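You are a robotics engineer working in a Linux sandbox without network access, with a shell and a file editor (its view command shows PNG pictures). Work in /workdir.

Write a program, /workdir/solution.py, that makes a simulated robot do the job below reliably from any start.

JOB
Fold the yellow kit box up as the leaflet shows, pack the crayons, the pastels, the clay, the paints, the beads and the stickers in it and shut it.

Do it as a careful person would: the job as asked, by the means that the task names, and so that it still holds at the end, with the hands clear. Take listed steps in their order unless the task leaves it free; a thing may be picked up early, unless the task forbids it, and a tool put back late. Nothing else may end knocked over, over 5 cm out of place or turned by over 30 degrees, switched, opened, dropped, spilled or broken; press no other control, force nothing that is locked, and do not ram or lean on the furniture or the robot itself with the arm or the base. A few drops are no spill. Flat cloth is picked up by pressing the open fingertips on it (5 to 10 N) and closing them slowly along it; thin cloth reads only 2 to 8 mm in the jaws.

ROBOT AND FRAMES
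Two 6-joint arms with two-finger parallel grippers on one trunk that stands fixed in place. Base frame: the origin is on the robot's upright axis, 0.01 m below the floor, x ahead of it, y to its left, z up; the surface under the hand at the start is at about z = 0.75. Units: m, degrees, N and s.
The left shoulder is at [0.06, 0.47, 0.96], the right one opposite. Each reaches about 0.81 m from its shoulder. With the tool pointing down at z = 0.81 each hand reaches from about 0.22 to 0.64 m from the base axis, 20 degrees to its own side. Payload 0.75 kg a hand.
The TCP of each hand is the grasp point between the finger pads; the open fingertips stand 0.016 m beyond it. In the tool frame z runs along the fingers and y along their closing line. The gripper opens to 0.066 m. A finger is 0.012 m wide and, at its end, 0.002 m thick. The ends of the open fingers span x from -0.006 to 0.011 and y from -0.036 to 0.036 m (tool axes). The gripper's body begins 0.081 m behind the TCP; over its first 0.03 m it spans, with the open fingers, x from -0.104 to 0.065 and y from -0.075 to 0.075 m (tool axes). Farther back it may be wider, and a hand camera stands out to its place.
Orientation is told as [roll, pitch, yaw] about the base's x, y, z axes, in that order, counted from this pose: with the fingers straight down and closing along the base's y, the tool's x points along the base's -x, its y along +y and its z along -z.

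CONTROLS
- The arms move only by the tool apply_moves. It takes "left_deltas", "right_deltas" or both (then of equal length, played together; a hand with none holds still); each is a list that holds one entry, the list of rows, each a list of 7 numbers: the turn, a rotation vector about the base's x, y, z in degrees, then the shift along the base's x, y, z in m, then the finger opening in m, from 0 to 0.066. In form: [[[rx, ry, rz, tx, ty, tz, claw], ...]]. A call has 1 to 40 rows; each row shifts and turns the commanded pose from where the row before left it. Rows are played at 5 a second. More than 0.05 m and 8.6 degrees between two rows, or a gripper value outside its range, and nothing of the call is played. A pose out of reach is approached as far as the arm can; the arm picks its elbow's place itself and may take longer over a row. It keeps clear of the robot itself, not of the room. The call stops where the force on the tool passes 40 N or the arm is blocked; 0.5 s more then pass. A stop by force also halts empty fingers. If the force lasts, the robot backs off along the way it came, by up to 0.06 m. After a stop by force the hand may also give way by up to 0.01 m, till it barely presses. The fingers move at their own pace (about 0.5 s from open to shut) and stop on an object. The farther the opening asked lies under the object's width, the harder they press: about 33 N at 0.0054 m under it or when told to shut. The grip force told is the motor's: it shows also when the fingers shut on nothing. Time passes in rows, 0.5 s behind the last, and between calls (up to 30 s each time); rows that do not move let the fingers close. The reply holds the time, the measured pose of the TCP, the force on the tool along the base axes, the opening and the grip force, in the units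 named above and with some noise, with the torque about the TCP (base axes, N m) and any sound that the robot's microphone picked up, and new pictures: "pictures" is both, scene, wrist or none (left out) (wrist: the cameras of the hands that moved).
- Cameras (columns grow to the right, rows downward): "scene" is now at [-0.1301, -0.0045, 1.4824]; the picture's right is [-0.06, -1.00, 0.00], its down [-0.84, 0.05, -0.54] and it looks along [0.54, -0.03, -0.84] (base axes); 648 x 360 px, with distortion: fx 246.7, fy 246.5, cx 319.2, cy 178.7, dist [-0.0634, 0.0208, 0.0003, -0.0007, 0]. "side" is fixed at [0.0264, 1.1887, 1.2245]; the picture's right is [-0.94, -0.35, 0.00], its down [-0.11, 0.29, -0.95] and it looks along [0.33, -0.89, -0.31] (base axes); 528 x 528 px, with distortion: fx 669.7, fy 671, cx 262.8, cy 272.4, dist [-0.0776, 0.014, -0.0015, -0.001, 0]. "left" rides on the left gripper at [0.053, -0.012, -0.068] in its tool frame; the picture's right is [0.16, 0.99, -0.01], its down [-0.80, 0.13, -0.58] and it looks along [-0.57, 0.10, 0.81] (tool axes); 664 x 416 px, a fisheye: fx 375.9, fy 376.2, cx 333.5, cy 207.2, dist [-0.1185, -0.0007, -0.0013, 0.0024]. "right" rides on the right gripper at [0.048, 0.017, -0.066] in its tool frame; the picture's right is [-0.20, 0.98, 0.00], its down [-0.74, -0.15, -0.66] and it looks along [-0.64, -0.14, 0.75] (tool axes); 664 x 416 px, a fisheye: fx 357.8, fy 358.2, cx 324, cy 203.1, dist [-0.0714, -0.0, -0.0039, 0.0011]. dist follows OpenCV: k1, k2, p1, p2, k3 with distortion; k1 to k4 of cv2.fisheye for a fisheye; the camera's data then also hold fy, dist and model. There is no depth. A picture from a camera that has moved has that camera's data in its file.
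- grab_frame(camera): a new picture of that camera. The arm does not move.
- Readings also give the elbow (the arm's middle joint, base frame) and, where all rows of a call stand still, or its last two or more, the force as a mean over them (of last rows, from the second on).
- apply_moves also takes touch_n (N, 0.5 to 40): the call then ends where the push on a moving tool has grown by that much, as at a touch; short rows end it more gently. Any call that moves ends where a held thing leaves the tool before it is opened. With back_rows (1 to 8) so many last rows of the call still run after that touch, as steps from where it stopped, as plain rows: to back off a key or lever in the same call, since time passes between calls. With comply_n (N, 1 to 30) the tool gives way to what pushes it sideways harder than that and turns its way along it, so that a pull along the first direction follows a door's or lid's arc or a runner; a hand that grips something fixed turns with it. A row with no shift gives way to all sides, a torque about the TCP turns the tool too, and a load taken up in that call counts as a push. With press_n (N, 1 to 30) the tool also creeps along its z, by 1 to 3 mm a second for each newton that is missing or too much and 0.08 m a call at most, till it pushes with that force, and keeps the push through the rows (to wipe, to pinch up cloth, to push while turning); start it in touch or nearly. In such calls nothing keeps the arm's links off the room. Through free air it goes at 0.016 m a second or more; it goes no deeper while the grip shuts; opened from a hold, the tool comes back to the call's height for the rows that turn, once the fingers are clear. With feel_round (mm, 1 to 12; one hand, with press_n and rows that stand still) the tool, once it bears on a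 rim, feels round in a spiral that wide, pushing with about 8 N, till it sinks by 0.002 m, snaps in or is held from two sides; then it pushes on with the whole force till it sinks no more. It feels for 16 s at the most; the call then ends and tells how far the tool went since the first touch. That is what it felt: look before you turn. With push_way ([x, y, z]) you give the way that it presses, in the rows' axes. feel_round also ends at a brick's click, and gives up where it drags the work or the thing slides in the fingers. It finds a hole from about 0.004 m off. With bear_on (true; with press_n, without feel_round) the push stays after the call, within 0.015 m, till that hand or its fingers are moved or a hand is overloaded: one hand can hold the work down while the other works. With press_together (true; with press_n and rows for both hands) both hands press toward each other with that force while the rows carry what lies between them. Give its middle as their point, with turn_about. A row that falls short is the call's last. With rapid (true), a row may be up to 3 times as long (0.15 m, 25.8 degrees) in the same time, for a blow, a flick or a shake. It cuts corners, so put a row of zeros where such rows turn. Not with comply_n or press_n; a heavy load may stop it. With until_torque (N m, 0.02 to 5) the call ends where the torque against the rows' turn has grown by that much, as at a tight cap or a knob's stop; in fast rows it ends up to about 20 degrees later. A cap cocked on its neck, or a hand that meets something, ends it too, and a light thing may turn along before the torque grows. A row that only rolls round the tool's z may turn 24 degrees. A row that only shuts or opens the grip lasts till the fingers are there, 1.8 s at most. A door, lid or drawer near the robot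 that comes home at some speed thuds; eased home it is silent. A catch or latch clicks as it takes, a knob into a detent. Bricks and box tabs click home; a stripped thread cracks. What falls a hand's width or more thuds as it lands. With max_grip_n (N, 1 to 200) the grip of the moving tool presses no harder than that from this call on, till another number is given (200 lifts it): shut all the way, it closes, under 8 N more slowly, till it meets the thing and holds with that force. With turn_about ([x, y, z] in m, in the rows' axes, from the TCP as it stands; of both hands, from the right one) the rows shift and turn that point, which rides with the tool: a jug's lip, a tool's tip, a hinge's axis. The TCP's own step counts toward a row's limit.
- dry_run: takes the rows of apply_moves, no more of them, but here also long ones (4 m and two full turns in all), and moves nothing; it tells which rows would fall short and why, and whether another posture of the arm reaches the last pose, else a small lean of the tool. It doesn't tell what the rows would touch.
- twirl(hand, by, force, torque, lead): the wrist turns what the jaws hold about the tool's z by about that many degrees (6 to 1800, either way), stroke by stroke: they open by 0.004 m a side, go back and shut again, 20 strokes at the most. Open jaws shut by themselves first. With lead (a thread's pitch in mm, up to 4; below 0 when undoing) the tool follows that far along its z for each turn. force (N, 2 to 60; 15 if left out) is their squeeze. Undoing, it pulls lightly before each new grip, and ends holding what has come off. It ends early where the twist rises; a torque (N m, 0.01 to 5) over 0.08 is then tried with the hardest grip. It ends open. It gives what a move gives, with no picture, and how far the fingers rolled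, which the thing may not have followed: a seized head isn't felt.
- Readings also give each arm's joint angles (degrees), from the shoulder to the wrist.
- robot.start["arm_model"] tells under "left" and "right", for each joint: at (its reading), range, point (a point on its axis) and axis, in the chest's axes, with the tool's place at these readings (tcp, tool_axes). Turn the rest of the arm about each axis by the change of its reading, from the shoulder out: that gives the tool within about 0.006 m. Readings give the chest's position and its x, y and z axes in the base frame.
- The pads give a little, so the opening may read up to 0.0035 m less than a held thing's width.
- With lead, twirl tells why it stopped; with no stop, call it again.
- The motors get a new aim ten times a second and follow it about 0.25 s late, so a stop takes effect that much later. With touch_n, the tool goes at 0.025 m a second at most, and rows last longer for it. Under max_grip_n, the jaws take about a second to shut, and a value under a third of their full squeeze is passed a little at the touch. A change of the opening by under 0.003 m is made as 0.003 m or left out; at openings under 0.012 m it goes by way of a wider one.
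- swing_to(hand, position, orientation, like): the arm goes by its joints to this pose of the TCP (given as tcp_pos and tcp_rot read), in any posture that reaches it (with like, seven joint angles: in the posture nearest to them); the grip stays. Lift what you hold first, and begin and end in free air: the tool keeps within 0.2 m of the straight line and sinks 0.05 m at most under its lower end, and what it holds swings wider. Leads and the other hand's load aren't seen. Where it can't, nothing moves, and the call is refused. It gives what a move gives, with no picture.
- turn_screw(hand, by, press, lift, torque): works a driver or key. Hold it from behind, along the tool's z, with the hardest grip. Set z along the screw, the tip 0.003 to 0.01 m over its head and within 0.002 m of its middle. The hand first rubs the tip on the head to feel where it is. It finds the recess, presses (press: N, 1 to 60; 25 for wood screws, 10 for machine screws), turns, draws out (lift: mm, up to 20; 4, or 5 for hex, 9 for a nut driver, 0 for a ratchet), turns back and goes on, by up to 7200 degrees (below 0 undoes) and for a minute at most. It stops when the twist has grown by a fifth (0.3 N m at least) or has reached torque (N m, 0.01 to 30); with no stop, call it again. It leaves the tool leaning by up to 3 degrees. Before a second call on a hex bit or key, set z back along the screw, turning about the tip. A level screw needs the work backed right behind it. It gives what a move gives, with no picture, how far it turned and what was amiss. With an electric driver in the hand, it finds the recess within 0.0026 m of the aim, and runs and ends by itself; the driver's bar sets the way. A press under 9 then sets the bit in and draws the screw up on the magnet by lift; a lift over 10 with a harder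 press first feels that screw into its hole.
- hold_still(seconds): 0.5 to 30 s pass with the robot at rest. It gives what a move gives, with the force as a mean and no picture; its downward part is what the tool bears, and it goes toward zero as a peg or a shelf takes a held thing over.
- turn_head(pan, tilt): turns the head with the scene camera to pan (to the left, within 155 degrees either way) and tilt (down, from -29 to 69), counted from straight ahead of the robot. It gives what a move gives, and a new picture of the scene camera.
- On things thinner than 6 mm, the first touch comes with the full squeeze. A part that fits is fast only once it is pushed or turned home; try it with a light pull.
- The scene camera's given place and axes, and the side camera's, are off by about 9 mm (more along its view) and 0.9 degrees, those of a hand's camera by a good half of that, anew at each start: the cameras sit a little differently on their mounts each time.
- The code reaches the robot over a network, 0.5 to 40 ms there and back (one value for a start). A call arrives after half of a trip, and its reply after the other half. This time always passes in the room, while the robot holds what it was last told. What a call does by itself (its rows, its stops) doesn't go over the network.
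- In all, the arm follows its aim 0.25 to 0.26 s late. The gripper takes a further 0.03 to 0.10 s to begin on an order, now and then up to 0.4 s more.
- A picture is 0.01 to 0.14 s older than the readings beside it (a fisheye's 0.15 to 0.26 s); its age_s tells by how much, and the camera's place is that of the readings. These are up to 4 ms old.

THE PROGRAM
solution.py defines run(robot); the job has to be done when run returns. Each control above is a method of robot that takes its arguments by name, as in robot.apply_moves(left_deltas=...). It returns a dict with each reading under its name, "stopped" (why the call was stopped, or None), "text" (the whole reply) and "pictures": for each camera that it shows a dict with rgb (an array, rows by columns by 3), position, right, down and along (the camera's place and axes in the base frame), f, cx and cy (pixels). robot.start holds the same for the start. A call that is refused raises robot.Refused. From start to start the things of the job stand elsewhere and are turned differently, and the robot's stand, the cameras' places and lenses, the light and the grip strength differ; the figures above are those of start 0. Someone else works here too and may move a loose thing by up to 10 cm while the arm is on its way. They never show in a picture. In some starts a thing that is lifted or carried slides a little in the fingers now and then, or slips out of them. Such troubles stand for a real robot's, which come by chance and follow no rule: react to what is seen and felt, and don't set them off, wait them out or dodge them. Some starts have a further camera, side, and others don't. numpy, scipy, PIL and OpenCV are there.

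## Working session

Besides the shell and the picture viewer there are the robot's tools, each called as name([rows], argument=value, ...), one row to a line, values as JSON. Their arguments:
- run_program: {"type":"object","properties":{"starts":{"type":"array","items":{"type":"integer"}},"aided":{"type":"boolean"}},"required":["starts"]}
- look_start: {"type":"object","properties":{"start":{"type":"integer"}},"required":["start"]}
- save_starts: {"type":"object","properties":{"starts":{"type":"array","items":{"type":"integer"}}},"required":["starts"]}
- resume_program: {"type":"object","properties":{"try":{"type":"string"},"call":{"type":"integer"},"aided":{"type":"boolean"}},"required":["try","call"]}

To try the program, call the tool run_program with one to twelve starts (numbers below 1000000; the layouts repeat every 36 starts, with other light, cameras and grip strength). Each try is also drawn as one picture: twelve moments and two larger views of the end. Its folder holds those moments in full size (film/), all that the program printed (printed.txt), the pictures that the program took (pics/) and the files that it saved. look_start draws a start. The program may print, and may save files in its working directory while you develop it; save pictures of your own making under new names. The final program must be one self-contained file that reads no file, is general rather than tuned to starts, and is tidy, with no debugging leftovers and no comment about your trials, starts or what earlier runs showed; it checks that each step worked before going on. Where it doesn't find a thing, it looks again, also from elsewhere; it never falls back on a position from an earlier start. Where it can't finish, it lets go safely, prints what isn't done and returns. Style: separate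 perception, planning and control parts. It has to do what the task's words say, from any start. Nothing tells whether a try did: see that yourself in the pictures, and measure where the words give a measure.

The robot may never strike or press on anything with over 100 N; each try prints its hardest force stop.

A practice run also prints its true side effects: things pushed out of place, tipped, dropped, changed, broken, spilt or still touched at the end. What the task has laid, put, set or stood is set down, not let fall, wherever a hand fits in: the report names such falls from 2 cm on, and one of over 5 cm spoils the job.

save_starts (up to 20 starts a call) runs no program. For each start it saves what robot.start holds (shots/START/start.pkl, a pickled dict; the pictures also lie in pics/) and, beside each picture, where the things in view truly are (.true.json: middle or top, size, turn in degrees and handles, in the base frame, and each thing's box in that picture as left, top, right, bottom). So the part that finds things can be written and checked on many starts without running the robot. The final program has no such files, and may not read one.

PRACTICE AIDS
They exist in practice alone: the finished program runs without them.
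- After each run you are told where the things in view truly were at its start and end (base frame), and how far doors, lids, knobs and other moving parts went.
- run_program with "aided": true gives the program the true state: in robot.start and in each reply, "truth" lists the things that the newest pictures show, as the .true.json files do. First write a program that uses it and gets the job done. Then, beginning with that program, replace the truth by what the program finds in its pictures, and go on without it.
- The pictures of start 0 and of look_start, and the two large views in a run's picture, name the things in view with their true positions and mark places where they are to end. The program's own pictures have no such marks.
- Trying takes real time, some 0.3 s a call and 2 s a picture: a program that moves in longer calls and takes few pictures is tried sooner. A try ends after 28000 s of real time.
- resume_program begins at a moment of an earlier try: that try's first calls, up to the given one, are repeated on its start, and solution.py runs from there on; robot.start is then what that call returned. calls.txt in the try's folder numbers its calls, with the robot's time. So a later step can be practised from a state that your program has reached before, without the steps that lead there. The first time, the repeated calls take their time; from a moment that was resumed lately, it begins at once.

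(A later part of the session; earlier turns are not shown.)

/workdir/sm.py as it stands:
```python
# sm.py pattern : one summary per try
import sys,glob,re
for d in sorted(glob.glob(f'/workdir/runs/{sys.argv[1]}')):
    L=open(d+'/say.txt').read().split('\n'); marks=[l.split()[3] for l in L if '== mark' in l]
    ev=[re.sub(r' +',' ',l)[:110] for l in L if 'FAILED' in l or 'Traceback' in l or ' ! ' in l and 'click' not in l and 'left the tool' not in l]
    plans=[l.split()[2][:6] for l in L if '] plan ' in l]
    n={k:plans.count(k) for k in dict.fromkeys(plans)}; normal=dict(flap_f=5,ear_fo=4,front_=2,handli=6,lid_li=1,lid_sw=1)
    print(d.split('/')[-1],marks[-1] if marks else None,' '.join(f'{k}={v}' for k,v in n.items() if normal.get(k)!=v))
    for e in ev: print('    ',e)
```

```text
truly, at the start (base frame, m): yellow kit box middle [0.473, 0.088, 0.748], turned -170.0 degrees; crayons middle [0.378, 0.382, 0.755], turned -69.0 degrees; yellow kit box inside top [0.473, 0.086, 0.75], turned -170.0 degrees; pastels middle [0.466, -0.408, 0.756], turned 69.0 degrees; clay middle [0.536, 0.455, 0.757], turned 29.0 degrees; paints middle [0.654, 0.439, 0.756], turned -143.0 degrees; beads middle [0.416, -0.33, 0.757], turned 87.0 degrees; stickers middle [0.355, -0.273, 0.754], turned -157.0 degrees; yellow kit box right front ear middle [0.333, 0.183, 0.748], turned to -0.0 degrees (shut 90.0, open 0.0); yellow kit box wall top middle [0.448, 0.231, 0.748], turned to -0.0 degrees (shut 90.0, open 0.0); yellow kit box inner wall middle [0.443, 0.259, 0.748], turned to 0.0 degrees (shut 90.0, open 0.0); yellow kit box front wall middle [0.453, 0.203, 0.748], turned to -0.0 degrees (shut 90.0, open 0.0); yellow kit box right back ear middle [0.373, -0.047, 0.748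], turned to 0.0 degrees (shut 90.0, open 0.0); yellow kit box right side middle [0.353, 0.067, 0.748], turned to 0.0 degrees (shut 90.0, open 0.0); yellow kit box right lid wing middle [0.403, -0.159, 0.748], turned to 0.0 degrees (shut 90.0, open 0.0); yellow kit box left front ear middle [0.572, 0.225, 0.748], turned to -0.0 degrees (shut 90.0, open 0.0)
truly, at the end (base frame, m): yellow kit box middle [0.41, -0.053, 0.748], turned -163.0 degrees; crayons middle [0.449, -0.005, 0.758], turned 107.0 degrees; yellow kit box inside top [0.41, -0.055, 0.75], turned -163.0 degrees; pastels middle [0.37, -0.111, 0.759], turned 106.0 degrees; clay middle [0.388, -0.025, 0.76], turned -74.0 degrees; paints middle [0.337, -0.027, 0.759], turned -74.0 degrees; beads middle [0.467, -0.095, 0.76], turned -60.0 degrees; stickers middle [0.426, -0.107, 0.757], turned -74.0 degrees; yellow kit box wall top middle [0.383, 0.031, 0.799], turned to 85.1 degrees (shut 90.0, open 0.0); yellow kit box lid middle [0.412, -0.06, 0.796], turned to 93.5 degrees (shut 90.0, open 0.0); yellow kit box right lid wing middle [0.325, -0.084, 0.777], turned to 95.5 degrees (shut 90.0, open 0.0); yellow kit box right front ear middle [0.319, 0.011, 0.773], turned to 89.6 degrees (shut 90.0, open 0.0); yellow kit box right side middle [0.317, -0.082, 0.773], turned to 89.5 degrees (shut 90.0, open 0.0); yellow kit box lid flap middle [0.386, 0.023, 0.774], turned to 86.2 degrees (shut 90.0, open 0.0); yellow kit box inner wall middle [0.385, 0.028, 0.774], turned to 94.1 degrees (shut 90.0, open 0.0); yellow kit box front wall middle [0.382, 0.034, 0.773], turned to 89.4 degrees (shut 90.0, open 0.0)
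truly, parts that move: yellow kit box right front ear turns from 90 (shut) to 0 (open) degrees: -0 at the start, -23.3 to 134.4 on the way, 89.6 at the end; yellow kit box wall top turns from 90 (shut) to 0 (open) degrees: -0 at the start, -0 to 98.8 on the way, 85.1 at the end; yellow kit box inner wall turns from 90 (shut) to 0 (open) degrees: 0 at the start, 0 to 109 on the way, 94.1 at the end; yellow kit box front wall turns from 90 (shut) to 0 (open) degrees: -0 at the start, -0 to 90.4 on the way, 89.4 at the end; yellow kit box right back ear turns from 90 (shut) to 0 (open) degrees: 0 at the start, -23.2 to 154.7 on the way, 89.4 at the end; yellow kit box right side turns from 90 (shut) to 0 (open) degrees: 0 at the start, 0 to 144.5 on the way, 89.5 at the end; yellow kit box right lid wing turns from 90 (shut) to 0 (open) degrees: 0 at the start, 0 to 165.8 on the way, 95.5 at the end; yellow kit box left front ear turns from 90 (shut) to 0 (open) degrees: -0 at the start, -28.3 to 135.4 on the way, 89.6 at the end

start 88: the program ran to its end; ended at 1746 s after 800 calls; force stops 0; side effects: kit crayons was dropped, not set down; crayons was let fall 8 cm into its place; picture: runs/072_start88/film.png
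truly, at the start (base frame, m): yellow kit box middle [0.485, 0.047, 0.747], turned 156.0 degrees; crayons middle [0.467, -0.38, 0.755], turned 139.0 degrees; yellow kit box inside top [0.485, 0.045, 0.748], turned 156.0 degrees; pastels middle [0.382, 0.359, 0.754], turned -19.0 degrees; clay middle [0.503, 0.404, 0.755], turned -52.0 degrees; paints middle [0.617, 0.426, 0.755], turned -146.0 degrees; beads middle [0.362, -0.337, 0.756], turned 76.0 degrees; stickers middle [0.575, -0.216, 0.753], turned 61.0 degrees; yellow kit box right front ear middle [0.422, 0.203, 0.747], turned to -0.0 degrees (shut 90.0, open 0.0); yellow kit box inner wall middle [0.556, 0.205, 0.747], turned to -0.0 degrees (shut 90.0, open 0.0); yellow kit box wall top middle [0.544, 0.179, 0.747], turned to -0.0 degrees (shut 90.0, open 0.0); yellow kit box front wall middle [0.533, 0.153, 0.747], turned to -0.0 degrees (shut 90.0, open 0.0); yellow kit box right lid wing middle [0.289, -0.12, 0.747], turned to 0.0 degrees (shut 90.0, open 0.0); yellow kit box lid middle [0.392, -0.162, 0.747], turned to 0.0 degrees (shut 90.0, open 0.0); yellow kit box right back ear middle [0.327, -0.01, 0.747], turned to 0.0 degrees (shut 90.0, open 0.0); yellow kit box back wall middle [0.438, -0.06, 0.747], turned to -0.0 degrees (shut 90.0, open 0.0)
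truly, at the end (base frame, m): yellow kit box middle [0.403, 0.366, 0.747], turned 156.0 degrees; crayons middle [0.458, 0.373, 0.758], turned 67.0 degrees; yellow kit box inside top [0.402, 0.365, 0.748], turned 156.0 degrees; pastels middle [0.341, 0.351, 0.757], turned 67.0 degrees; clay middle [0.408, 0.4, 0.758], turned 67.0 degrees; paints middle [0.363, 0.42, 0.758], turned -113.0 degrees; beads middle [0.426, 0.291, 0.759], turned -113.0 degrees; stickers middle [0.384, 0.317, 0.756], turned -114.0 degrees; yellow kit box left back ear middle [0.43, 0.257, 0.772], turned to 88.7 degrees (shut 90.0, open 0.0); yellow kit box left side middle [0.492, 0.327, 0.772], turned to 88.7 degrees (shut 90.0, open 0.0); yellow kit box wall top middle [0.439, 0.447, 0.797], turned to 81.9 degrees (shut 90.0, open 0.0); yellow kit box right back ear middle [0.305, 0.315, 0.772], turned to 92.8 degrees (shut 90.0, open 0.0); yellow kit box back wall middle [0.356, 0.259, 0.747], turned to 0.0 degrees (shut 90.0, open 0.0); yellow kit box inner wall middle [0.437, 0.444, 0.773], turned to 97.1 degrees (shut 90.0, open 0.0); yellow kit box left front ear middle [0.501, 0.42, 0.773], turned to 89.7 degrees (shut 90.0, open 0.0); yellow kit box right side middle [0.314, 0.405, 0.772], turned to 88.7 degrees (shut 90.0, open 0.0)
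truly, parts that move: yellow kit box right front ear turns from 90 (shut) to 0 (open) degrees: -0 at the start, -35.8 to 132.3 on the way, 89.6 at the end; yellow kit box inner wall turns from 90 (shut) to 0 (open) degrees: -0 at the start, -0 to 109.1 on the way, 97.1 at the end; yellow kit box wall top turns from 90 (shut) to 0 (open) degrees: -0 at the start, -0 to 98.3 on the way, 81.9 at the end; yellow kit box front wall turns from 90 (shut) to 0 (open) degrees: -0 at the start, -0 to 90.2 on the way, 89.5 at the end; yellow kit box right lid wing turns from 90 (shut) to 0 (open) degrees: 0 at the start, 0 to 172 on the way, 101.7 at the end; yellow kit box lid turns from 90 (shut) to 0 (open) degrees: 0 at the start, 0 to 0.2 on the way, -0 at the end; yellow kit box right back ear turns from 90 (shut) to 0 (open) degrees: 0 at the start, -35.7 to 158.9 on the way, 92.8 at the end; yellow kit box back wall turns from 90 (shut) to 0 (open) degrees: -0 at the start, -0.2 to 0.9 on the way, 0 at the end

start 93: the program ran to its end; ended at 1696 s after 769 calls; force stops 0; side effects: none; picture: runs/072_start93/film.png
truly, at the start (base frame, m): yellow kit box middle [0.438, 0.023, 0.746], turned 147.0 degrees; crayons middle [0.661, 0.37, 0.753], turned -95.0 degrees; yellow kit box inside top [0.437, 0.022, 0.748], turned 147.0 degrees; pastels middle [0.543, 0.338, 0.755], turned 110.0 degrees; clay middle [0.432, 0.442, 0.756], turned 105.0 degrees; paints middle [0.347, -0.339, 0.754], turned -168.0 degrees; beads middle [0.415, -0.434, 0.756], turned 115.0 degrees; stickers middle [0.539, -0.346, 0.753], turned -148.0 degrees; yellow kit box lid middle [0.314, -0.169, 0.746], turned to 0.0 degrees (shut 90.0, open 0.0); yellow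 kit box back wall middle [0.374, -0.075, 0.746], turned to -0.0 degrees (shut 90.0, open 0.0); yellow kit box right lid wing middle [0.218, -0.111, 0.746], turned to 0.0 degrees (shut 90.0, open 0.0); yellow kit box left lid wing middle [0.406, -0.232, 0.746], turned to 0.0 degrees (shut 90.0, open 0.0); yellow kit box right back ear middle [0.273, -0.008, 0.746], turned to 0.0 degrees (shut 90.0, open 0.0); yellow kit box lid flap middle [0.256, -0.258, 0.746], turned to 0.0 degrees (shut 90.0, open 0.0); yellow kit box left back ear middle [0.477, -0.141, 0.746], turned to 0.0 degrees (shut 90.0, open 0.0); yellow kit box right front ear middle [0.4, 0.188, 0.746], turned to -0.0 degrees (shut 90.0, open 0.0)
truly, at the end (base frame, m): yellow kit box middle [0.39, 0.024, 0.746], turned 175.0 degrees; crayons middle [0.444, 0.046, 0.756], turned 85.0 degrees; yellow kit box inside top [0.39, 0.022, 0.748], turned 175.0 degrees; pastels middle [0.336, -0.009, 0.758], turned 86.0 degrees; clay middle [0.388, 0.059, 0.759], turned 86.0 degrees; paints middle [0.339, 0.06, 0.757], turned 82.0 degrees; beads middle [0.44, -0.038, 0.759], turned -95.0 degrees; stickers middle [0.388, -0.034, 0.756], turned -96.0 degrees; yellow kit box right lid wing middle [0.3, 0.028, 0.778], turned to 96.4 degrees (shut 90.0, open 0.0); yellow kit box lid middle [0.389, 0.016, 0.797], turned to 92.0 degrees (shut 90.0, open 0.0); yellow kit box right side middle [0.294, 0.032, 0.772], turned to 89.5 degrees (shut 90.0, open 0.0); yellow kit box back wall middle [0.382, -0.069, 0.772], turned to 87.5 degrees (shut 90.0, open 0.0); yellow kit box left back ear middle [0.451, -0.07, 0.772], turned to 89.4 degrees (shut 90.0, open 0.0); yellow kit box right front ear middle [0.33, 0.117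, 0.772], turned to 89.6 degrees (shut 90.0, open 0.0); yellow kit box wall top middle [0.398, 0.112, 0.797], turned to 80.9 degrees (shut 90.0, open 0.0); yellow kit box left lid wing middle [0.478, 0.012, 0.778], turned to 99.9 degrees (shut 90.0, open 0.0)
truly, parts that move: yellow kit box lid turns from 90 (shut) to 0 (open) degrees: 0 at the start, -1.6 to 92 on the way, 92 at the end; yellow kit box back wall turns from 90 (shut) to 0 (open) degrees: -0 at the start, -0.8 to 90.5 on the way, 87.5 at the end; yellow kit box right lid wing turns from 90 (shut) to 0 (open) degrees: 0 at the start, 0 to 163.8 on the way, 96.4 at the end; yellow kit box left lid wing turns from 90 (shut) to 0 (open) degrees: 0 at the start, 0 to 170 on the way, 99.9 at the end; yellow kit box right back ear turns from 90 (shut) to 0 (open) degrees: 0 at the start, -28.3 to 152.7 on the way, 89.4 at the end; yellow kit box lid flap turns from 90 (shut) to 0 (open) degrees: 0 at the start, 0 to 129.4 on the way, 87.6 at the end; yellow kit box left back ear turns from 90 (shut) to 0 (open) degrees: 0 at the start, -25.3 to 148.8 on the way, 89.4 at the end; yellow kit box right front ear turns from 90 (shut) to 0 (open) degrees: -0 at the start, -28.3 to 134 on the way, 89.6 at the end

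start 100: the program ran to its end; ended at 1431 s after 659 calls; force stops 0; side effects: none; picture: runs/072_start100/film.png
truly, at the start (base frame, m): yellow kit box middle [0.427, 0.01, 0.75], turned 157.0 degrees; crayons middle [0.464, 0.423, 0.757], turned -38.0 degrees; yellow kit box inside top [0.427, 0.009, 0.752], turned 157.0 degrees; pastels middle [0.489, -0.404, 0.758], turned -56.0 degrees; clay middle [0.59, -0.393, 0.759], turned -148.0 degrees; paints middle [0.689, 0.338, 0.757], turned -158.0 degrees; beads middle [0.397, -0.473, 0.76], turned 130.0 degrees; stickers middle [0.467, 0.27, 0.756], turned 62.0 degrees; yellow kit box lid middle [0.337, -0.199, 0.75], turned to 0.0 degrees (shut 90.0, open 0.0); yellow kit box back wall middle [0.381, -0.097, 0.75], turned to -0.0 degrees (shut 90.0, open 0.0); yellow kit box right lid wing middle [0.233, -0.158, 0.75], turned to 0.0 degrees (shut 90.0, open 0.0); yellow kit box right back ear middle [0.27, -0.049, 0.75], turned to 0.0 degrees (shut 90.0, open 0.0); yellow kit box left lid wing middle [0.438, -0.247, 0.75], turned to 0.0 degrees (shut 90.0, open 0.0); yellow kit box lid flap middle [0.295, -0.298, 0.75], turned to 0.0 degrees (shut 90.0, open 0.0); yellow kit box right side middle [0.316, 0.058, 0.75], turned to 0.0 degrees (shut 90.0, open 0.0); yellow kit box left back ear middle [0.493, -0.145, 0.75], turned to 0.0 degrees (shut 90.0, open 0.0)
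truly, at the end (base frame, m): yellow kit box middle [0.408, 0.023, 0.75], turned 176.0 degrees; crayons middle [0.458, 0.046, 0.76], turned 86.0 degrees; yellow kit box inside top [0.407, 0.021, 0.752], turned 176.0 degrees; pastels middle [0.354, -0.018, 0.761], turned 88.0 degrees; clay middle [0.399, 0.051, 0.762], turned -93.0 degrees; paints middle [0.353, 0.063, 0.76], turned -92.0 degrees; beads middle [0.459, -0.037, 0.763], turned -93.0 degrees; stickers middle [0.407, -0.029, 0.759], turned 87.0 degrees; yellow kit box lid middle [0.407, 0.016, 0.797], turned to 94.5 degrees (shut 90.0, open 0.0); yellow kit box wall top middle [0.413, 0.111, 0.801], turned to 81.1 degrees (shut 90.0, open 0.0); yellow kit box right lid wing middle [0.319, 0.024, 0.778], turned to 100.4 degrees (shut 90.0, open 0.0); yellow kit box right side middle [0.311, 0.029, 0.775], turned to 89.6 degrees (shut 90.0, open 0.0); yellow kit box right front ear middle [0.346, 0.115, 0.775], turned to 89.6 degrees (shut 90.0, open 0.0); yellow kit box inner wall middle [0.413, 0.107, 0.777], turned to 98.0 degrees (shut 90.0, open 0.0); yellow kit box right back ear middle [0.333, -0.061, 0.775], turned to 89.7 degrees (shut 90.0, open 0.0); yellow kit box lid flap middle [0.413, 0.103, 0.773], turned to 85.3 degrees (shut 90.0, open 0.0)
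truly, parts that move: yellow kit box lid turns from 90 (shut) to 0 (open) degrees: 0 at the start, -1.7 to 94.5 on the way, 94.5 at the end; yellow kit box back wall turns from 90 (shut) to 0 (open) degrees: -0 at the start, -0.3 to 90.5 on the way, 87.7 at the end; yellow kit box right lid wing turns from 90 (shut) to 0 (open) degrees: 0 at the start, 0 to 170.9 on the way, 100.4 at the end; yellow kit box right back ear turns from 90 (shut) to 0 (open) degrees: 0 at the start, -46.5 to 159.1 on the way, 89.7 at the end; yellow kit box left lid wing turns from 90 (shut) to 0 (open) degrees: 0 at the start, 0 to 172 on the way, 101.3 at the end; yellow kit box lid flap turns from 90 (shut) to 0 (open) degrees: 0 at the start, 0 to 107 on the way, 85.3 at the end; yellow kit box right side turns from 90 (shut) to 0 (open) degrees: 0 at the start, 0 to 151.3 on the way, 89.6 at the end; yellow kit box left back ear turns from 90 (shut) to 0 (open) degrees: 0 at the start, -30.8 to 155.3 on the way, 89.7 at the end

start 103: the program ran to its end; ended at 1518 s after 710 calls; force stops 0; side effects: none; picture: runs/072_start103/film.png
truly, at the start (base frame, m): yellow kit box middle [0.428, 0.065, 0.751], turned 174.0 degrees; crayons middle [0.372, 0.35, 0.758], turned 63.0 degrees; yellow kit box inside top [0.427, 0.063, 0.752], turned 174.0 degrees; pastels middle [0.612, 0.346, 0.758], turned 122.0 degrees; clay middle [0.422, -0.427, 0.759], turned -94.0 degrees; paints middle [0.48, 0.443, 0.759], turned 109.0 degrees; beads middle [0.52, -0.445, 0.76], turned -150.0 degrees; stickers middle [0.369, -0.345, 0.758], turned 164.0 degrees; yellow kit box right lid wing middle [0.292, -0.154, 0.751], turned to 0.0 degrees (shut 90.0, open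 0.0); yellow kit box lid middle [0.404, -0.162, 0.751], turned to 0.0 degrees (shut 90.0, open 0.0); yellow kit box right back ear middle [0.295, -0.038, 0.751], turned to 0.0 degrees (shut 90.0, open 0.0); yellow kit box back wall middle [0.415, -0.051, 0.751], turned to -0.0 degrees (shut 90.0, open 0.0); yellow kit box lid flap middle [0.392, -0.269, 0.751], turned to 0.0 degrees (shut 90.0, open 0.0); yellow kit box left lid wing middle [0.514, -0.177, 0.751], turned to 0.0 degrees (shut 90.0, open 0.0); yellow kit box right side middle [0.307, 0.078, 0.751], turned to 0.0 degrees (shut 90.0, open 0.0); yellow kit box right front ear middle [0.319, 0.194, 0.751], turned to -0.0 degrees (shut 90.0, open 0.0)
truly, at the end (base frame, m): yellow kit box middle [0.357, 0.04, 0.751], turned 178.0 degrees; crayons middle [0.406, 0.064, 0.761], turned -92.0 degrees; yellow kit box inside top [0.357, 0.039, 0.752], turned 178.0 degrees; pastels middle [0.302, 0.005, 0.761], turned 86.0 degrees; clay middle [0.349, 0.07, 0.762], turned 89.0 degrees; paints middle [0.302, 0.081, 0.762], turned 88.0 degrees; beads middle [0.409, -0.02, 0.763], turned -92.0 degrees; stickers middle [0.355, -0.012, 0.761], turned -92.0 degrees; yellow kit box lid middle [0.357, 0.033, 0.8], turned to 93.0 degrees (shut 90.0, open 0.0); yellow kit box wall top middle [0.36, 0.129, 0.801], turned to 80.9 degrees (shut 90.0, open 0.0); yellow kit box right lid wing middle [0.269, 0.04, 0.781], turned to 101.0 degrees (shut 90.0, open 0.0); yellow kit box right side middle [0.26, 0.044, 0.776], turned to 89.3 degrees (shut 90.0, open 0.0); yellow kit box lid flap middle [0.36, 0.121, 0.778], turned to 86.7 degrees (shut 90.0, open 0.0); yellow kit box right front ear middle [0.293, 0.131, 0.776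], turned to 89.6 degrees (shut 90.0, open 0.0); yellow kit box inner wall middle [0.36, 0.125, 0.777], turned to 98.2 degrees (shut 90.0, open 0.0); yellow kit box right back ear middle [0.285, -0.045, 0.776], turned to 89.6 degrees (shut 90.0, open 0.0)
truly, parts that move: yellow kit box right lid wing turns from 90 (shut) to 0 (open) degrees: 0 at the start, 0 to 171.9 on the way, 101 at the end; yellow kit box lid turns from 90 (shut) to 0 (open) degrees: 0 at the start, -1.9 to 93 on the way, 93 at the end; yellow kit box right back ear turns from 90 (shut) to 0 (open) degrees: 0 at the start, -29.8 to 153.9 on the way, 89.6 at the end; yellow kit box back wall turns from 90 (shut) to 0 (open) degrees: -0 at the start, -0.1 to 90.5 on the way, 87.6 at the end; yellow kit box lid flap turns from 90 (shut) to 0 (open) degrees: 0 at the start, 0 to 101.5 on the way, 86.7 at the end; yellow kit box left lid wing turns from 90 (shut) to 0 (open) degrees: 0 at the start, 0 to 172 on the way, 101.4 at the end; yellow kit box right side turns from 90 (shut) to 0 (open) degrees: 0 at the start, 0 to 147.3 on the way, 89.3 at the end; yellow kit box right front ear turns from 90 (shut) to 0 (open) degrees: -0 at the start, -29.8 to 131.8 on the way, 89.6 at the end

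start 106: the program ran to its end; ended at 1511 s after 680 calls; force stops 0; side effects: none; picture: runs/072_start106/film.png
truly, at the start (base frame, m): yellow kit box middle [0.432, -0.041, 0.732], turned -172.0 degrees; crayons middle [0.546, 0.324, 0.739], turned 9.0 degrees; yellow kit box inside top [0.432, -0.043, 0.733], turned -172.0 degrees; pastels middle [0.459, -0.485, 0.741], turned -139.0 degrees; clay middle [0.311, -0.361, 0.741], turned 98.0 degrees; paints middle [0.365, 0.345, 0.74], turned -8.0 degrees; beads middle [0.316, -0.512, 0.74], turned 120.0 degrees; stickers middle [0.648, 0.285, 0.739], turned -147.0 degrees; yellow kit box right front ear middle [0.295, 0.058, 0.732], turned to -0.0 degrees (shut 90.0, open 0.0); yellow kit box inner wall middle [0.407, 0.13, 0.732], turned to 0.0 degrees (shut 90.0, open 0.0); yellow kit box wall top middle [0.411, 0.102, 0.732], turned to -0.0 degrees (shut 90.0, open 0.0); yellow kit box front wall middle [0.415, 0.074, 0.732], turned to -0.0 degrees (shut 90.0, open 0.0); yellow kit box right lid wing middle [0.355, -0.286, 0.732], turned to 0.0 degrees (shut 90.0, open 0.0); yellow kit box lid middle [0.465, -0.267, 0.732], turned to 0.0 degrees (shut 90.0, open 0.0); yellow kit box back wall middle [0.449, -0.157, 0.732], turned to -0.0 degrees (shut 90.0, open 0.0); yellow kit box right back ear middle [0.329, -0.174, 0.732], turned to 0.0 degrees (shut 90.0, open 0.0)
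truly, at the end (base frame, m): yellow kit box middle [0.355, 0.019, 0.732], turned 175.0 degrees; crayons middle [0.404, 0.043, 0.742], turned -95.0 degrees; yellow kit box inside top [0.355, 0.017, 0.733], turned 175.0 degrees; pastels middle [0.303, -0.022, 0.744], turned -95.0 degrees; clay middle [0.349, 0.045, 0.744], turned 84.0 degrees; paints middle [0.302, 0.065, 0.743], turned -94.0 degrees; beads middle [0.405, -0.044, 0.743], turned -96.0 degrees; stickers middle [0.354, -0.033, 0.742], turned 86.0 degrees; yellow kit box lid middle [0.354, 0.012, 0.781], turned to 93.3 degrees (shut 90.0, open 0.0); yellow kit box wall top middle [0.362, 0.107, 0.783], turned to 79.9 degrees (shut 90.0, open 0.0); yellow kit box right back ear middle [0.279, -0.064, 0.757], turned to 89.7 degrees (shut 90.0, open 0.0); yellow kit box left lid wing middle [0.443, 0.007, 0.761], turned to 99.4 degrees (shut 90.0, open 0.0); yellow kit box lid flap middle [0.361, 0.099, 0.758], turned to 86.4 degrees (shut 90.0, open 0.0); yellow kit box inner wall middle [0.362, 0.103, 0.759], turned to 99.1 degrees (shut 90.0, open 0.0); yellow kit box left side middle [0.451, 0.011, 0.757], turned to 89.4 degrees (shut 90.0, open 0.0); yellow kit box front wall middle [0.362, 0.11, 0.757], turned to 89.5 degrees (shut 90.0, open 0.0)
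truly, parts that move: yellow kit box right front ear turns from 90 (shut) to 0 (open) degrees: -0 at the start, -14.8 to 134.9 on the way, 89.6 at the end; yellow kit box inner wall turns from 90 (shut) to 0 (open) degrees: 0 at the start, 0 to 109.6 on the way, 99.1 at the end; yellow kit box wall top turns from 90 (shut) to 0 (open) degrees: -0 at the start, -0 to 97.4 on the way, 79.9 at the end; yellow kit box front wall turns from 90 (shut) to 0 (open) degrees: -0 at the start, -0 to 90.5 on the way, 89.5 at the end; yellow kit box right lid wing turns from 90 (shut) to 0 (open) degrees: 0 at the start, 0 to 172 on the way, 101.1 at the end; yellow kit box lid turns from 90 (shut) to 0 (open) degrees: 0 at the start, -1.9 to 93.3 on the way, 93.3 at the end; yellow kit box back wall turns from 90 (shut) to 0 (open) degrees: -0 at the start, -0.7 to 90.5 on the way, 87.6 at the end; yellow kit box right back ear turns from 90 (shut) to 0 (open) degrees: 0 at the start, -14.8 to 150.5 on the way, 89.7 at the end

start 109: the program ran to its end; ended at 1806 s after 831 calls; force stops 3, the hardest at 40 N; side effects: none; picture: runs/072_start109/film.png
truly, at the start (base frame, m): yellow kit box middle [0.439, 0.0, 0.75], turned -169.0 degrees; crayons middle [0.403, 0.405, 0.757], turned -76.0 degrees; yellow kit box inside top [0.44, -0.002, 0.752], turned -169.0 degrees; pastels middle [0.587, 0.298, 0.758], turned -150.0 degrees; clay middle [0.333, -0.355, 0.76], turned 172.0 degrees; paints middle [0.335, 0.305, 0.758], turned -150.0 degrees; beads middle [0.621, -0.319, 0.759], turned -76.0 degrees; stickers middle [0.584, -0.494, 0.756], turned -10.0 degrees; yellow kit box right back ear middle [0.342, -0.138, 0.75], turned to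 0.0 degrees (shut 90.0, open 0.0); yellow kit box right lid wing middle [0.374, -0.249, 0.75], turned to 0.0 degrees (shut 90.0, open 0.0); yellow kit box back wall middle [0.462, -0.115, 0.75], turned to -0.0 degrees (shut 90.0, open 0.0); yellow kit box lid middle [0.483, -0.225, 0.75], turned to 0.0 degrees (shut 90.0, open 0.0); yellow kit box right front ear middle [0.298, 0.092, 0.75], turned to -0.0 degrees (shut 90.0, open 0.0); yellow kit box inner wall middle [0.407, 0.17, 0.75], turned to 0.0 degrees (shut 90.0, open 0.0); yellow kit box wall top middle [0.412, 0.142, 0.75], turned to -0.0 degrees (shut 90.0, open 0.0); yellow kit box front wall middle [0.417, 0.114, 0.75], turned to -0.0 degrees (shut 90.0, open 0.0)
truly, at the end (base frame, m): yellow kit box middle [0.393, 0.039, 0.75], turned 179.0 degrees; crayons middle [0.443, 0.061, 0.76], turned 89.0 degrees; yellow kit box inside top [0.393, 0.037, 0.752], turned 179.0 degrees; pastels middle [0.341, -0.003, 0.761], turned 91.0 degrees; clay middle [0.383, 0.073, 0.763], turned 88.0 degrees; paints middle [0.339, 0.079, 0.761], turned 90.0 degrees; beads middle [0.445, -0.02, 0.762], turned -92.0 degrees; stickers middle [0.392, -0.021, 0.759], turned 88.0 degrees; yellow kit box wall top middle [0.394, 0.128, 0.801], turned to 82.4 degrees (shut 90.0, open 0.0); yellow kit box right back ear middle [0.323, -0.048, 0.775], turned to 89.6 degrees (shut 90.0, open 0.0); yellow kit box back wall middle [0.391, -0.054, 0.775], turned to 87.7 degrees (shut 90.0, open 0.0); yellow kit box lid middle [0.393, 0.032, 0.798], turned to 94.0 degrees (shut 90.0, open 0.0); yellow kit box right front ear middle [0.327, 0.129, 0.775], turned to 89.6 degrees (shut 90.0, open 0.0); yellow kit box inner wall middle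 [0.394, 0.124, 0.777], turned to 96.7 degrees (shut 90.0, open 0.0); yellow kit box front wall middle [0.394, 0.131, 0.775], turned to 89.5 degrees (shut 90.0, open 0.0); yellow kit box lid flap middle [0.394, 0.119, 0.774], turned to 85.7 degrees (shut 90.0, open 0.0)
truly, parts that move: yellow kit box right back ear turns from 90 (shut) to 0 (open) degrees: 0 at the start, -24.1 to 158.7 on the way, 89.6 at the end; yellow kit box right lid wing turns from 90 (shut) to 0 (open) degrees: 0 at the start, 0 to 172 on the way, 101.5 at the end; yellow kit box back wall turns from 90 (shut) to 0 (open) degrees: -0 at the start, -0.5 to 90.5 on the way, 87.7 at the end; yellow kit box lid turns from 90 (shut) to 0 (open) degrees: 0 at the start, -0.1 to 94 on the way, 94 at the end; yellow kit box right front ear turns from 90 (shut) to 0 (open) degrees: -0 at the start, -24.1 to 148.7 on the way, 89.6 at the end; yellow kit box inner wall turns from 90 (shut) to 0 (open) degrees: 0 at the start, 0 to 109.3 on the way, 96.7 at the end; yellow kit box wall top turns from 90 (shut) to 0 (open) degrees: -0 at the start, -0 to 97.4 on the way, 82.4 at the end; yellow kit box front wall turns from 90 (shut) to 0 (open) degrees: -0 at the start, -0 to 103.6 on the way, 89.5 at the end

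start 112: the program ran to its end; ended at 1674 s after 743 calls; force stops 1, the hardest at 40 N; side effects: none; picture: runs/072_start112/film.png
truly, at the start (base frame, m): yellow kit box middle [0.296, -0.051, 0.735], turned -151.0 degrees; crayons middle [0.324, 0.395, 0.742], turned 34.0 degrees; yellow kit box inside top [0.297, -0.052, 0.736], turned -151.0 degrees; pastels middle [0.637, -0.304, 0.743], turned -82.0 degrees; clay middle [0.279, 0.207, 0.743], turned -84.0 degrees; paints middle [0.25, -0.437, 0.742], turned 141.0 degrees; beads middle [0.424, 0.338, 0.744], turned -88.0 degrees; stickers middle [0.317, -0.549, 0.742], turned -4.0 degrees; yellow kit box front wall middle [0.239, 0.051, 0.735], turned to -0.0 degrees (shut 90.0, open 0.0); yellow kit box wall top middle [0.225, 0.076, 0.735], turned to -0.0 degrees (shut 90.0, open 0.0); yellow kit box left front ear middle [0.345, 0.111, 0.735], turned to -0.0 degrees (shut 90.0, open 0.0); yellow kit box inner wall middle [0.212, 0.1, 0.735], turned to 0.0 degrees (shut 90.0, open 0.0); yellow kit box lid middle [0.407, -0.25, 0.735], turned to 0.0 degrees (shut 90.0, open 0.0); yellow kit box left side middle [0.402, 0.008, 0.735], turned to 0.0 degrees (shut 90.0, open 0.0); yellow kit box right lid wing middle [0.311, -0.307, 0.735], turned to 0.0 degrees (shut 90.0, open 0.0); yellow kit box back wall middle [0.352, -0.153, 0.735], turned to -0.0 degrees (shut 90.0, open 0.0)
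truly, at the end (base frame, m): yellow kit box middle [0.364, 0.002, 0.735], turned -163.0 degrees; crayons middle [0.401, 0.042, 0.745], turned 108.0 degrees; yellow kit box inside top [0.364, 0.0, 0.736], turned -163.0 degrees; pastels middle [0.33, -0.056, 0.746], turned -73.0 degrees; clay middle [0.35, 0.029, 0.746], turned -70.0 degrees; paints middle [0.303, 0.016, 0.745], turned 108.0 degrees; beads middle [0.436, -0.03, 0.747], turned 111.0 degrees; stickers middle [0.384, -0.049, 0.745], turned 109.0 degrees; yellow kit box lid middle [0.366, -0.005, 0.782], turned to 94.1 degrees (shut 90.0, open 0.0); yellow kit box wall top middle [0.338, 0.087, 0.785], turned to 83.2 degrees (shut 90.0, open 0.0); yellow kit box right back ear middle [0.324, -0.103, 0.76], turned to 89.6 degrees (shut 90.0, open 0.0); yellow kit box right lid wing middle [0.28, -0.028, 0.763], turned to 100.2 degrees (shut 90.0, open 0.0); yellow kit box right side middle [0.271, -0.026, 0.76], turned to 89.5 degrees (shut 90.0, open 0.0); yellow kit box inner wall middle [0.339, 0.083, 0.761], turned to 95.9 degrees (shut 90.0, open 0.0); yellow kit box lid flap middle [0.34, 0.079, 0.759], turned to 85.7 degrees (shut 90.0, open 0.0); yellow kit box front wall middle [0.337, 0.09, 0.76], turned to 89.5 degrees (shut 90.0, open 0.0)
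truly, parts that move: yellow kit box front wall turns from 90 (shut) to 0 (open) degrees: -0 at the start, -0 to 92 on the way, 89.5 at the end; yellow kit box wall top turns from 90 (shut) to 0 (open) degrees: -0 at the start, -0 to 98.4 on the way, 83.2 at the end; yellow kit box left front ear turns from 90 (shut) to 0 (open) degrees: -0 at the start, -23.7 to 138.5 on the way, 89.6 at the end; yellow kit box inner wall turns from 90 (shut) to 0 (open) degrees: 0 at the start, 0 to 108.8 on the way, 95.9 at the end; yellow kit box lid turns from 90 (shut) to 0 (open) degrees: 0 at the start, -2.1 to 94.1 on the way, 94.1 at the end; yellow kit box left side turns from 90 (shut) to 0 (open) degrees: 0 at the start, 0 to 144.8 on the way, 89 at the end; yellow kit box right lid wing turns from 90 (shut) to 0 (open) degrees: 0 at the start, 0 to 171.1 on the way, 100.2 at the end; yellow kit box back wall turns from 90 (shut) to 0 (open) degrees: -0 at the start, -0.3 to 90.5 on the way, 87.7 at the end

start 115: the program ran to its end; ended at 1786 s after 799 calls; force stops 0; side effects: none; picture: runs/072_start115/film.png
truly, at the start (base frame, m): yellow kit box middle [0.388, 0.007, 0.734], turned -169.0 degrees; crayons middle [0.537, 0.321, 0.741], turned -49.0 degrees; yellow kit box inside top [0.389, 0.006, 0.736], turned -169.0 degrees; pastels middle [0.523, -0.476, 0.743], turned -64.0 degrees; clay middle [0.432, -0.452, 0.743], turned 159.0 degrees; paints middle [0.379, 0.346, 0.741], turned 5.0 degrees; beads middle [0.431, 0.293, 0.743], turned -88.0 degrees; stickers middle [0.335, -0.374, 0.74], turned 150.0 degrees; yellow kit box wall top middle [0.36, 0.15, 0.734], turned to -0.0 degrees (shut 90.0, open 0.0); yellow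 kit box front wall middle [0.365, 0.122, 0.734], turned to -0.0 degrees (shut 90.0, open 0.0); yellow kit box inner wall middle [0.354, 0.177, 0.734], turned to 0.0 degrees (shut 90.0, open 0.0); yellow kit box left front ear middle [0.484, 0.146, 0.734], turned to -0.0 degrees (shut 90.0, open 0.0); yellow kit box right front ear middle [0.246, 0.099, 0.734], turned to -0.0 degrees (shut 90.0, open 0.0); yellow kit box left side middle [0.508, 0.031, 0.734], turned to 0.0 degrees (shut 90.0, open 0.0); yellow kit box right side middle [0.269, -0.017, 0.734], turned to 0.0 degrees (shut 90.0, open 0.0); yellow kit box right lid wing middle [0.324, -0.242, 0.734], turned to 0.0 degrees (shut 90.0, open 0.0)
truly, at the end (base frame, m): yellow kit box middle [0.357, 0.022, 0.734], turned -178.0 degrees; crayons middle [0.401, 0.059, 0.744], turned -88.0 degrees; yellow kit box inside top [0.357, 0.021, 0.736], turned -178.0 degrees; pastels middle [0.297, 0.005, 0.746], turned 92.0 degrees; clay middle [0.345, 0.046, 0.746], turned 94.0 degrees; paints middle [0.296, 0.073, 0.744], turned -88.0 degrees; beads middle [0.42, -0.01, 0.746], turned 92.0 degrees; stickers middle [0.364, -0.037, 0.743], turned -86.0 degrees; yellow kit box lid flap middle [0.366, -0.221, 0.893], turned to 59.9 degrees (shut 90.0, open 0.0); yellow kit box left lid wing middle [0.452, -0.157, 0.822], turned to 100.3 degrees (shut 90.0, open 0.0); yellow kit box lid middle [0.364, -0.174, 0.807], turned to 44.0 degrees (shut 90.0, open 0.0); yellow kit box right lid wing middle [0.276, -0.164, 0.822], turned to 101.4 degrees (shut 90.0, open 0.0); yellow kit box wall top middle [0.353, 0.111, 0.785], turned to 83.1 degrees (shut 90.0, open 0.0); yellow kit box right side middle [0.26, 0.019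, 0.759], turned to 89.0 degrees (shut 90.0, open 0.0); yellow kit box right front ear middle [0.286, 0.108, 0.76], turned to 89.6 degrees (shut 90.0, open 0.0); yellow kit box inner wall middle [0.353, 0.107, 0.76], turned to 96.0 degrees (shut 90.0, open 0.0)
truly, parts that move: yellow kit box wall top turns from 90 (shut) to 0 (open) degrees: -0 at the start, -0 to 97.9 on the way, 83.1 at the end; yellow kit box front wall turns from 90 (shut) to 0 (open) degrees: -0 at the start, -0 to 90.5 on the way, 89.5 at the end; yellow kit box inner wall turns from 90 (shut) to 0 (open) degrees: 0 at the start, 0 to 109.8 on the way, 96 at the end; yellow kit box left front ear turns from 90 (shut) to 0 (open) degrees: -0 at the start, -27.9 to 138.2 on the way, 89.6 at the end; yellow kit box right front ear turns from 90 (shut) to 0 (open) degrees: -0 at the start, -21.8 to 129.9 on the way, 89.6 at the end; yellow kit box left side turns from 90 (shut) to 0 (open) degrees: 0 at the start, 0 to 146.7 on the way, 89 at the end; yellow kit box right side turns from 90 (shut) to 0 (open) degrees: 0 at the start, 0 to 144 on the way, 89 at the end; yellow kit box right lid wing turns from 90 (shut) to 0 (open) degrees: 0 at the start, 0 to 172 on the way, 101.4 at the end
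```

```bash
cd /workdir && cp -r src src_bak_072 && python3 sm.py '072*'
```

```text
072_start100 l draggi=4
072_start103 l flap_f=7 draggi=4 raking=1
072_start106 l draggi=5 lid_pr=1
072_start109 l flap_f=6 front_=4 draggi=5 handli=11
     [97] ! stopped in row 5 (right hand): FORCE at 40 N (the readings are from af
     [97] FAILED stopped in row 5 (right hand): the force on the tool passed its limit at 40 N (t
     [213] ! stopped in row 12 (left hand): FORCE at 40 N (the readings are from af
     [213] FAILED stopped in row 12 (left hand): the force on the tool passed its limit at 40 N (t
     [229] ! stopped in row 11 (left hand): FORCE at 40 N (the readings are from af
     [229] FAILED stopped in row 11 (left hand): the force on the tool passed its limit at 40 N (t
     [683] FAILED a finger has come down on a pack
     [700] FAILED a finger has come down on a pack
     [720] FAILED a finger has come down on a pack
     [737] FAILED a finger has come down on a pack
072_start112 l flap_f=6 draggi=7 front_=3 raking=1
     [244] ! stopped in row 12 (left hand): FORCE at 40 N (the readings are from af
     [244] FAILED stopped in row 12 (left hand): the force on the tool passed its limit at 40 N (t
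072_start115 p flap_f=6 draggi=5 raking=1 lid_sw=6
     [686] FAILED the lid has slipped from the fingers
     [708] FAILED the lid has slipped from the fingers
     [728] FAILED the lid has slipped from the fingers
     [749] FAILED the lid has slipped from the fingers
     [771] FAILED the lid has slipped from the fingers
     [792] FAILED the lid has slipped from the fingers
     [799] Traceback run:2550 experiment:2608 shut_box:2473 Failure('the lid does not stay shut')
072_start50 l flap_f=6 draggi=6 raking=2
072_start63 l draggi=5 front_=3 handli=7 lid_pr=1
     [198] ! stopped in row 12 (left hand): FORCE at 40 N (the readings are from af
     [198] FAILED stopped in row 12 (left hand): the force on the tool passed its limit at 40 N (t
     [543] ! heard: thud stopped in row 3 (right hand): the held thing left the too
     [543] FAILED stopped in row 3 (right hand): the held thing left the tool; the commanded pose 
072_start65 p draggi=7 handli=8 lid_sw=6
     [605] FAILED a finger has come down on a pack
     [705] ! stopped in row 2 (left hand): FORCE at 45 N (the readings are from aft
     [705] FAILED stopped in row 2 (left hand): the force on the tool passed its limit at 45 N (th
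     [742] FAILED the lid does not go down
     [761] ! stopped in row 11 (right hand): FORCE at 55 N (the readings are from a
     [761] FAILED stopped in row 11 (right hand): the force on the tool passed its limit at 55 N (
     [780] ! stopped in row 11 (right hand): FORCE at 61 N (the readings are from a
     [780] FAILED stopped in row 11 (right hand): the force on the tool passed its limit at 61 N (
     [799] ! stopped in row 11 (right hand): FORCE at 53 N (the readings are from a
     [799] FAILED stopped in row 11 (right hand): the force on the tool passed its limit at 53 N (
     [844] Traceback run:2550 experiment:2608 shut_box:2473 Failure('the lid does not stay shut')
072_start66 l draggi=8 handli=14 lid_pr=2
     [728] FAILED a finger has come down on a pack
     [748] FAILED a finger has come down on a pack
     [768] FAILED a finger has come down on a pack
     [788] FAILED a finger has come down on a pack
     [812] FAILED a finger has come down on a pack
     [917] FAILED the lid does not go down
     [930] FAILED the lid does not go down
072_start88 p flap_f=6 draggi=6 handli=10
     [469] FAILED stopped in row 3 (left hand): the held thing left the tool; the commanded pose i
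     [567] FAILED the fingers have missed the pack
     [586] FAILED stopped in row 7 (left hand): the held thing left the tool; the commanded pose i
     [800] Traceback run:2550 experiment:2608 shut_box:2471 perform:2354 Failure('there is no room for the hands')
072_start93 l draggi=11 raking=2
```

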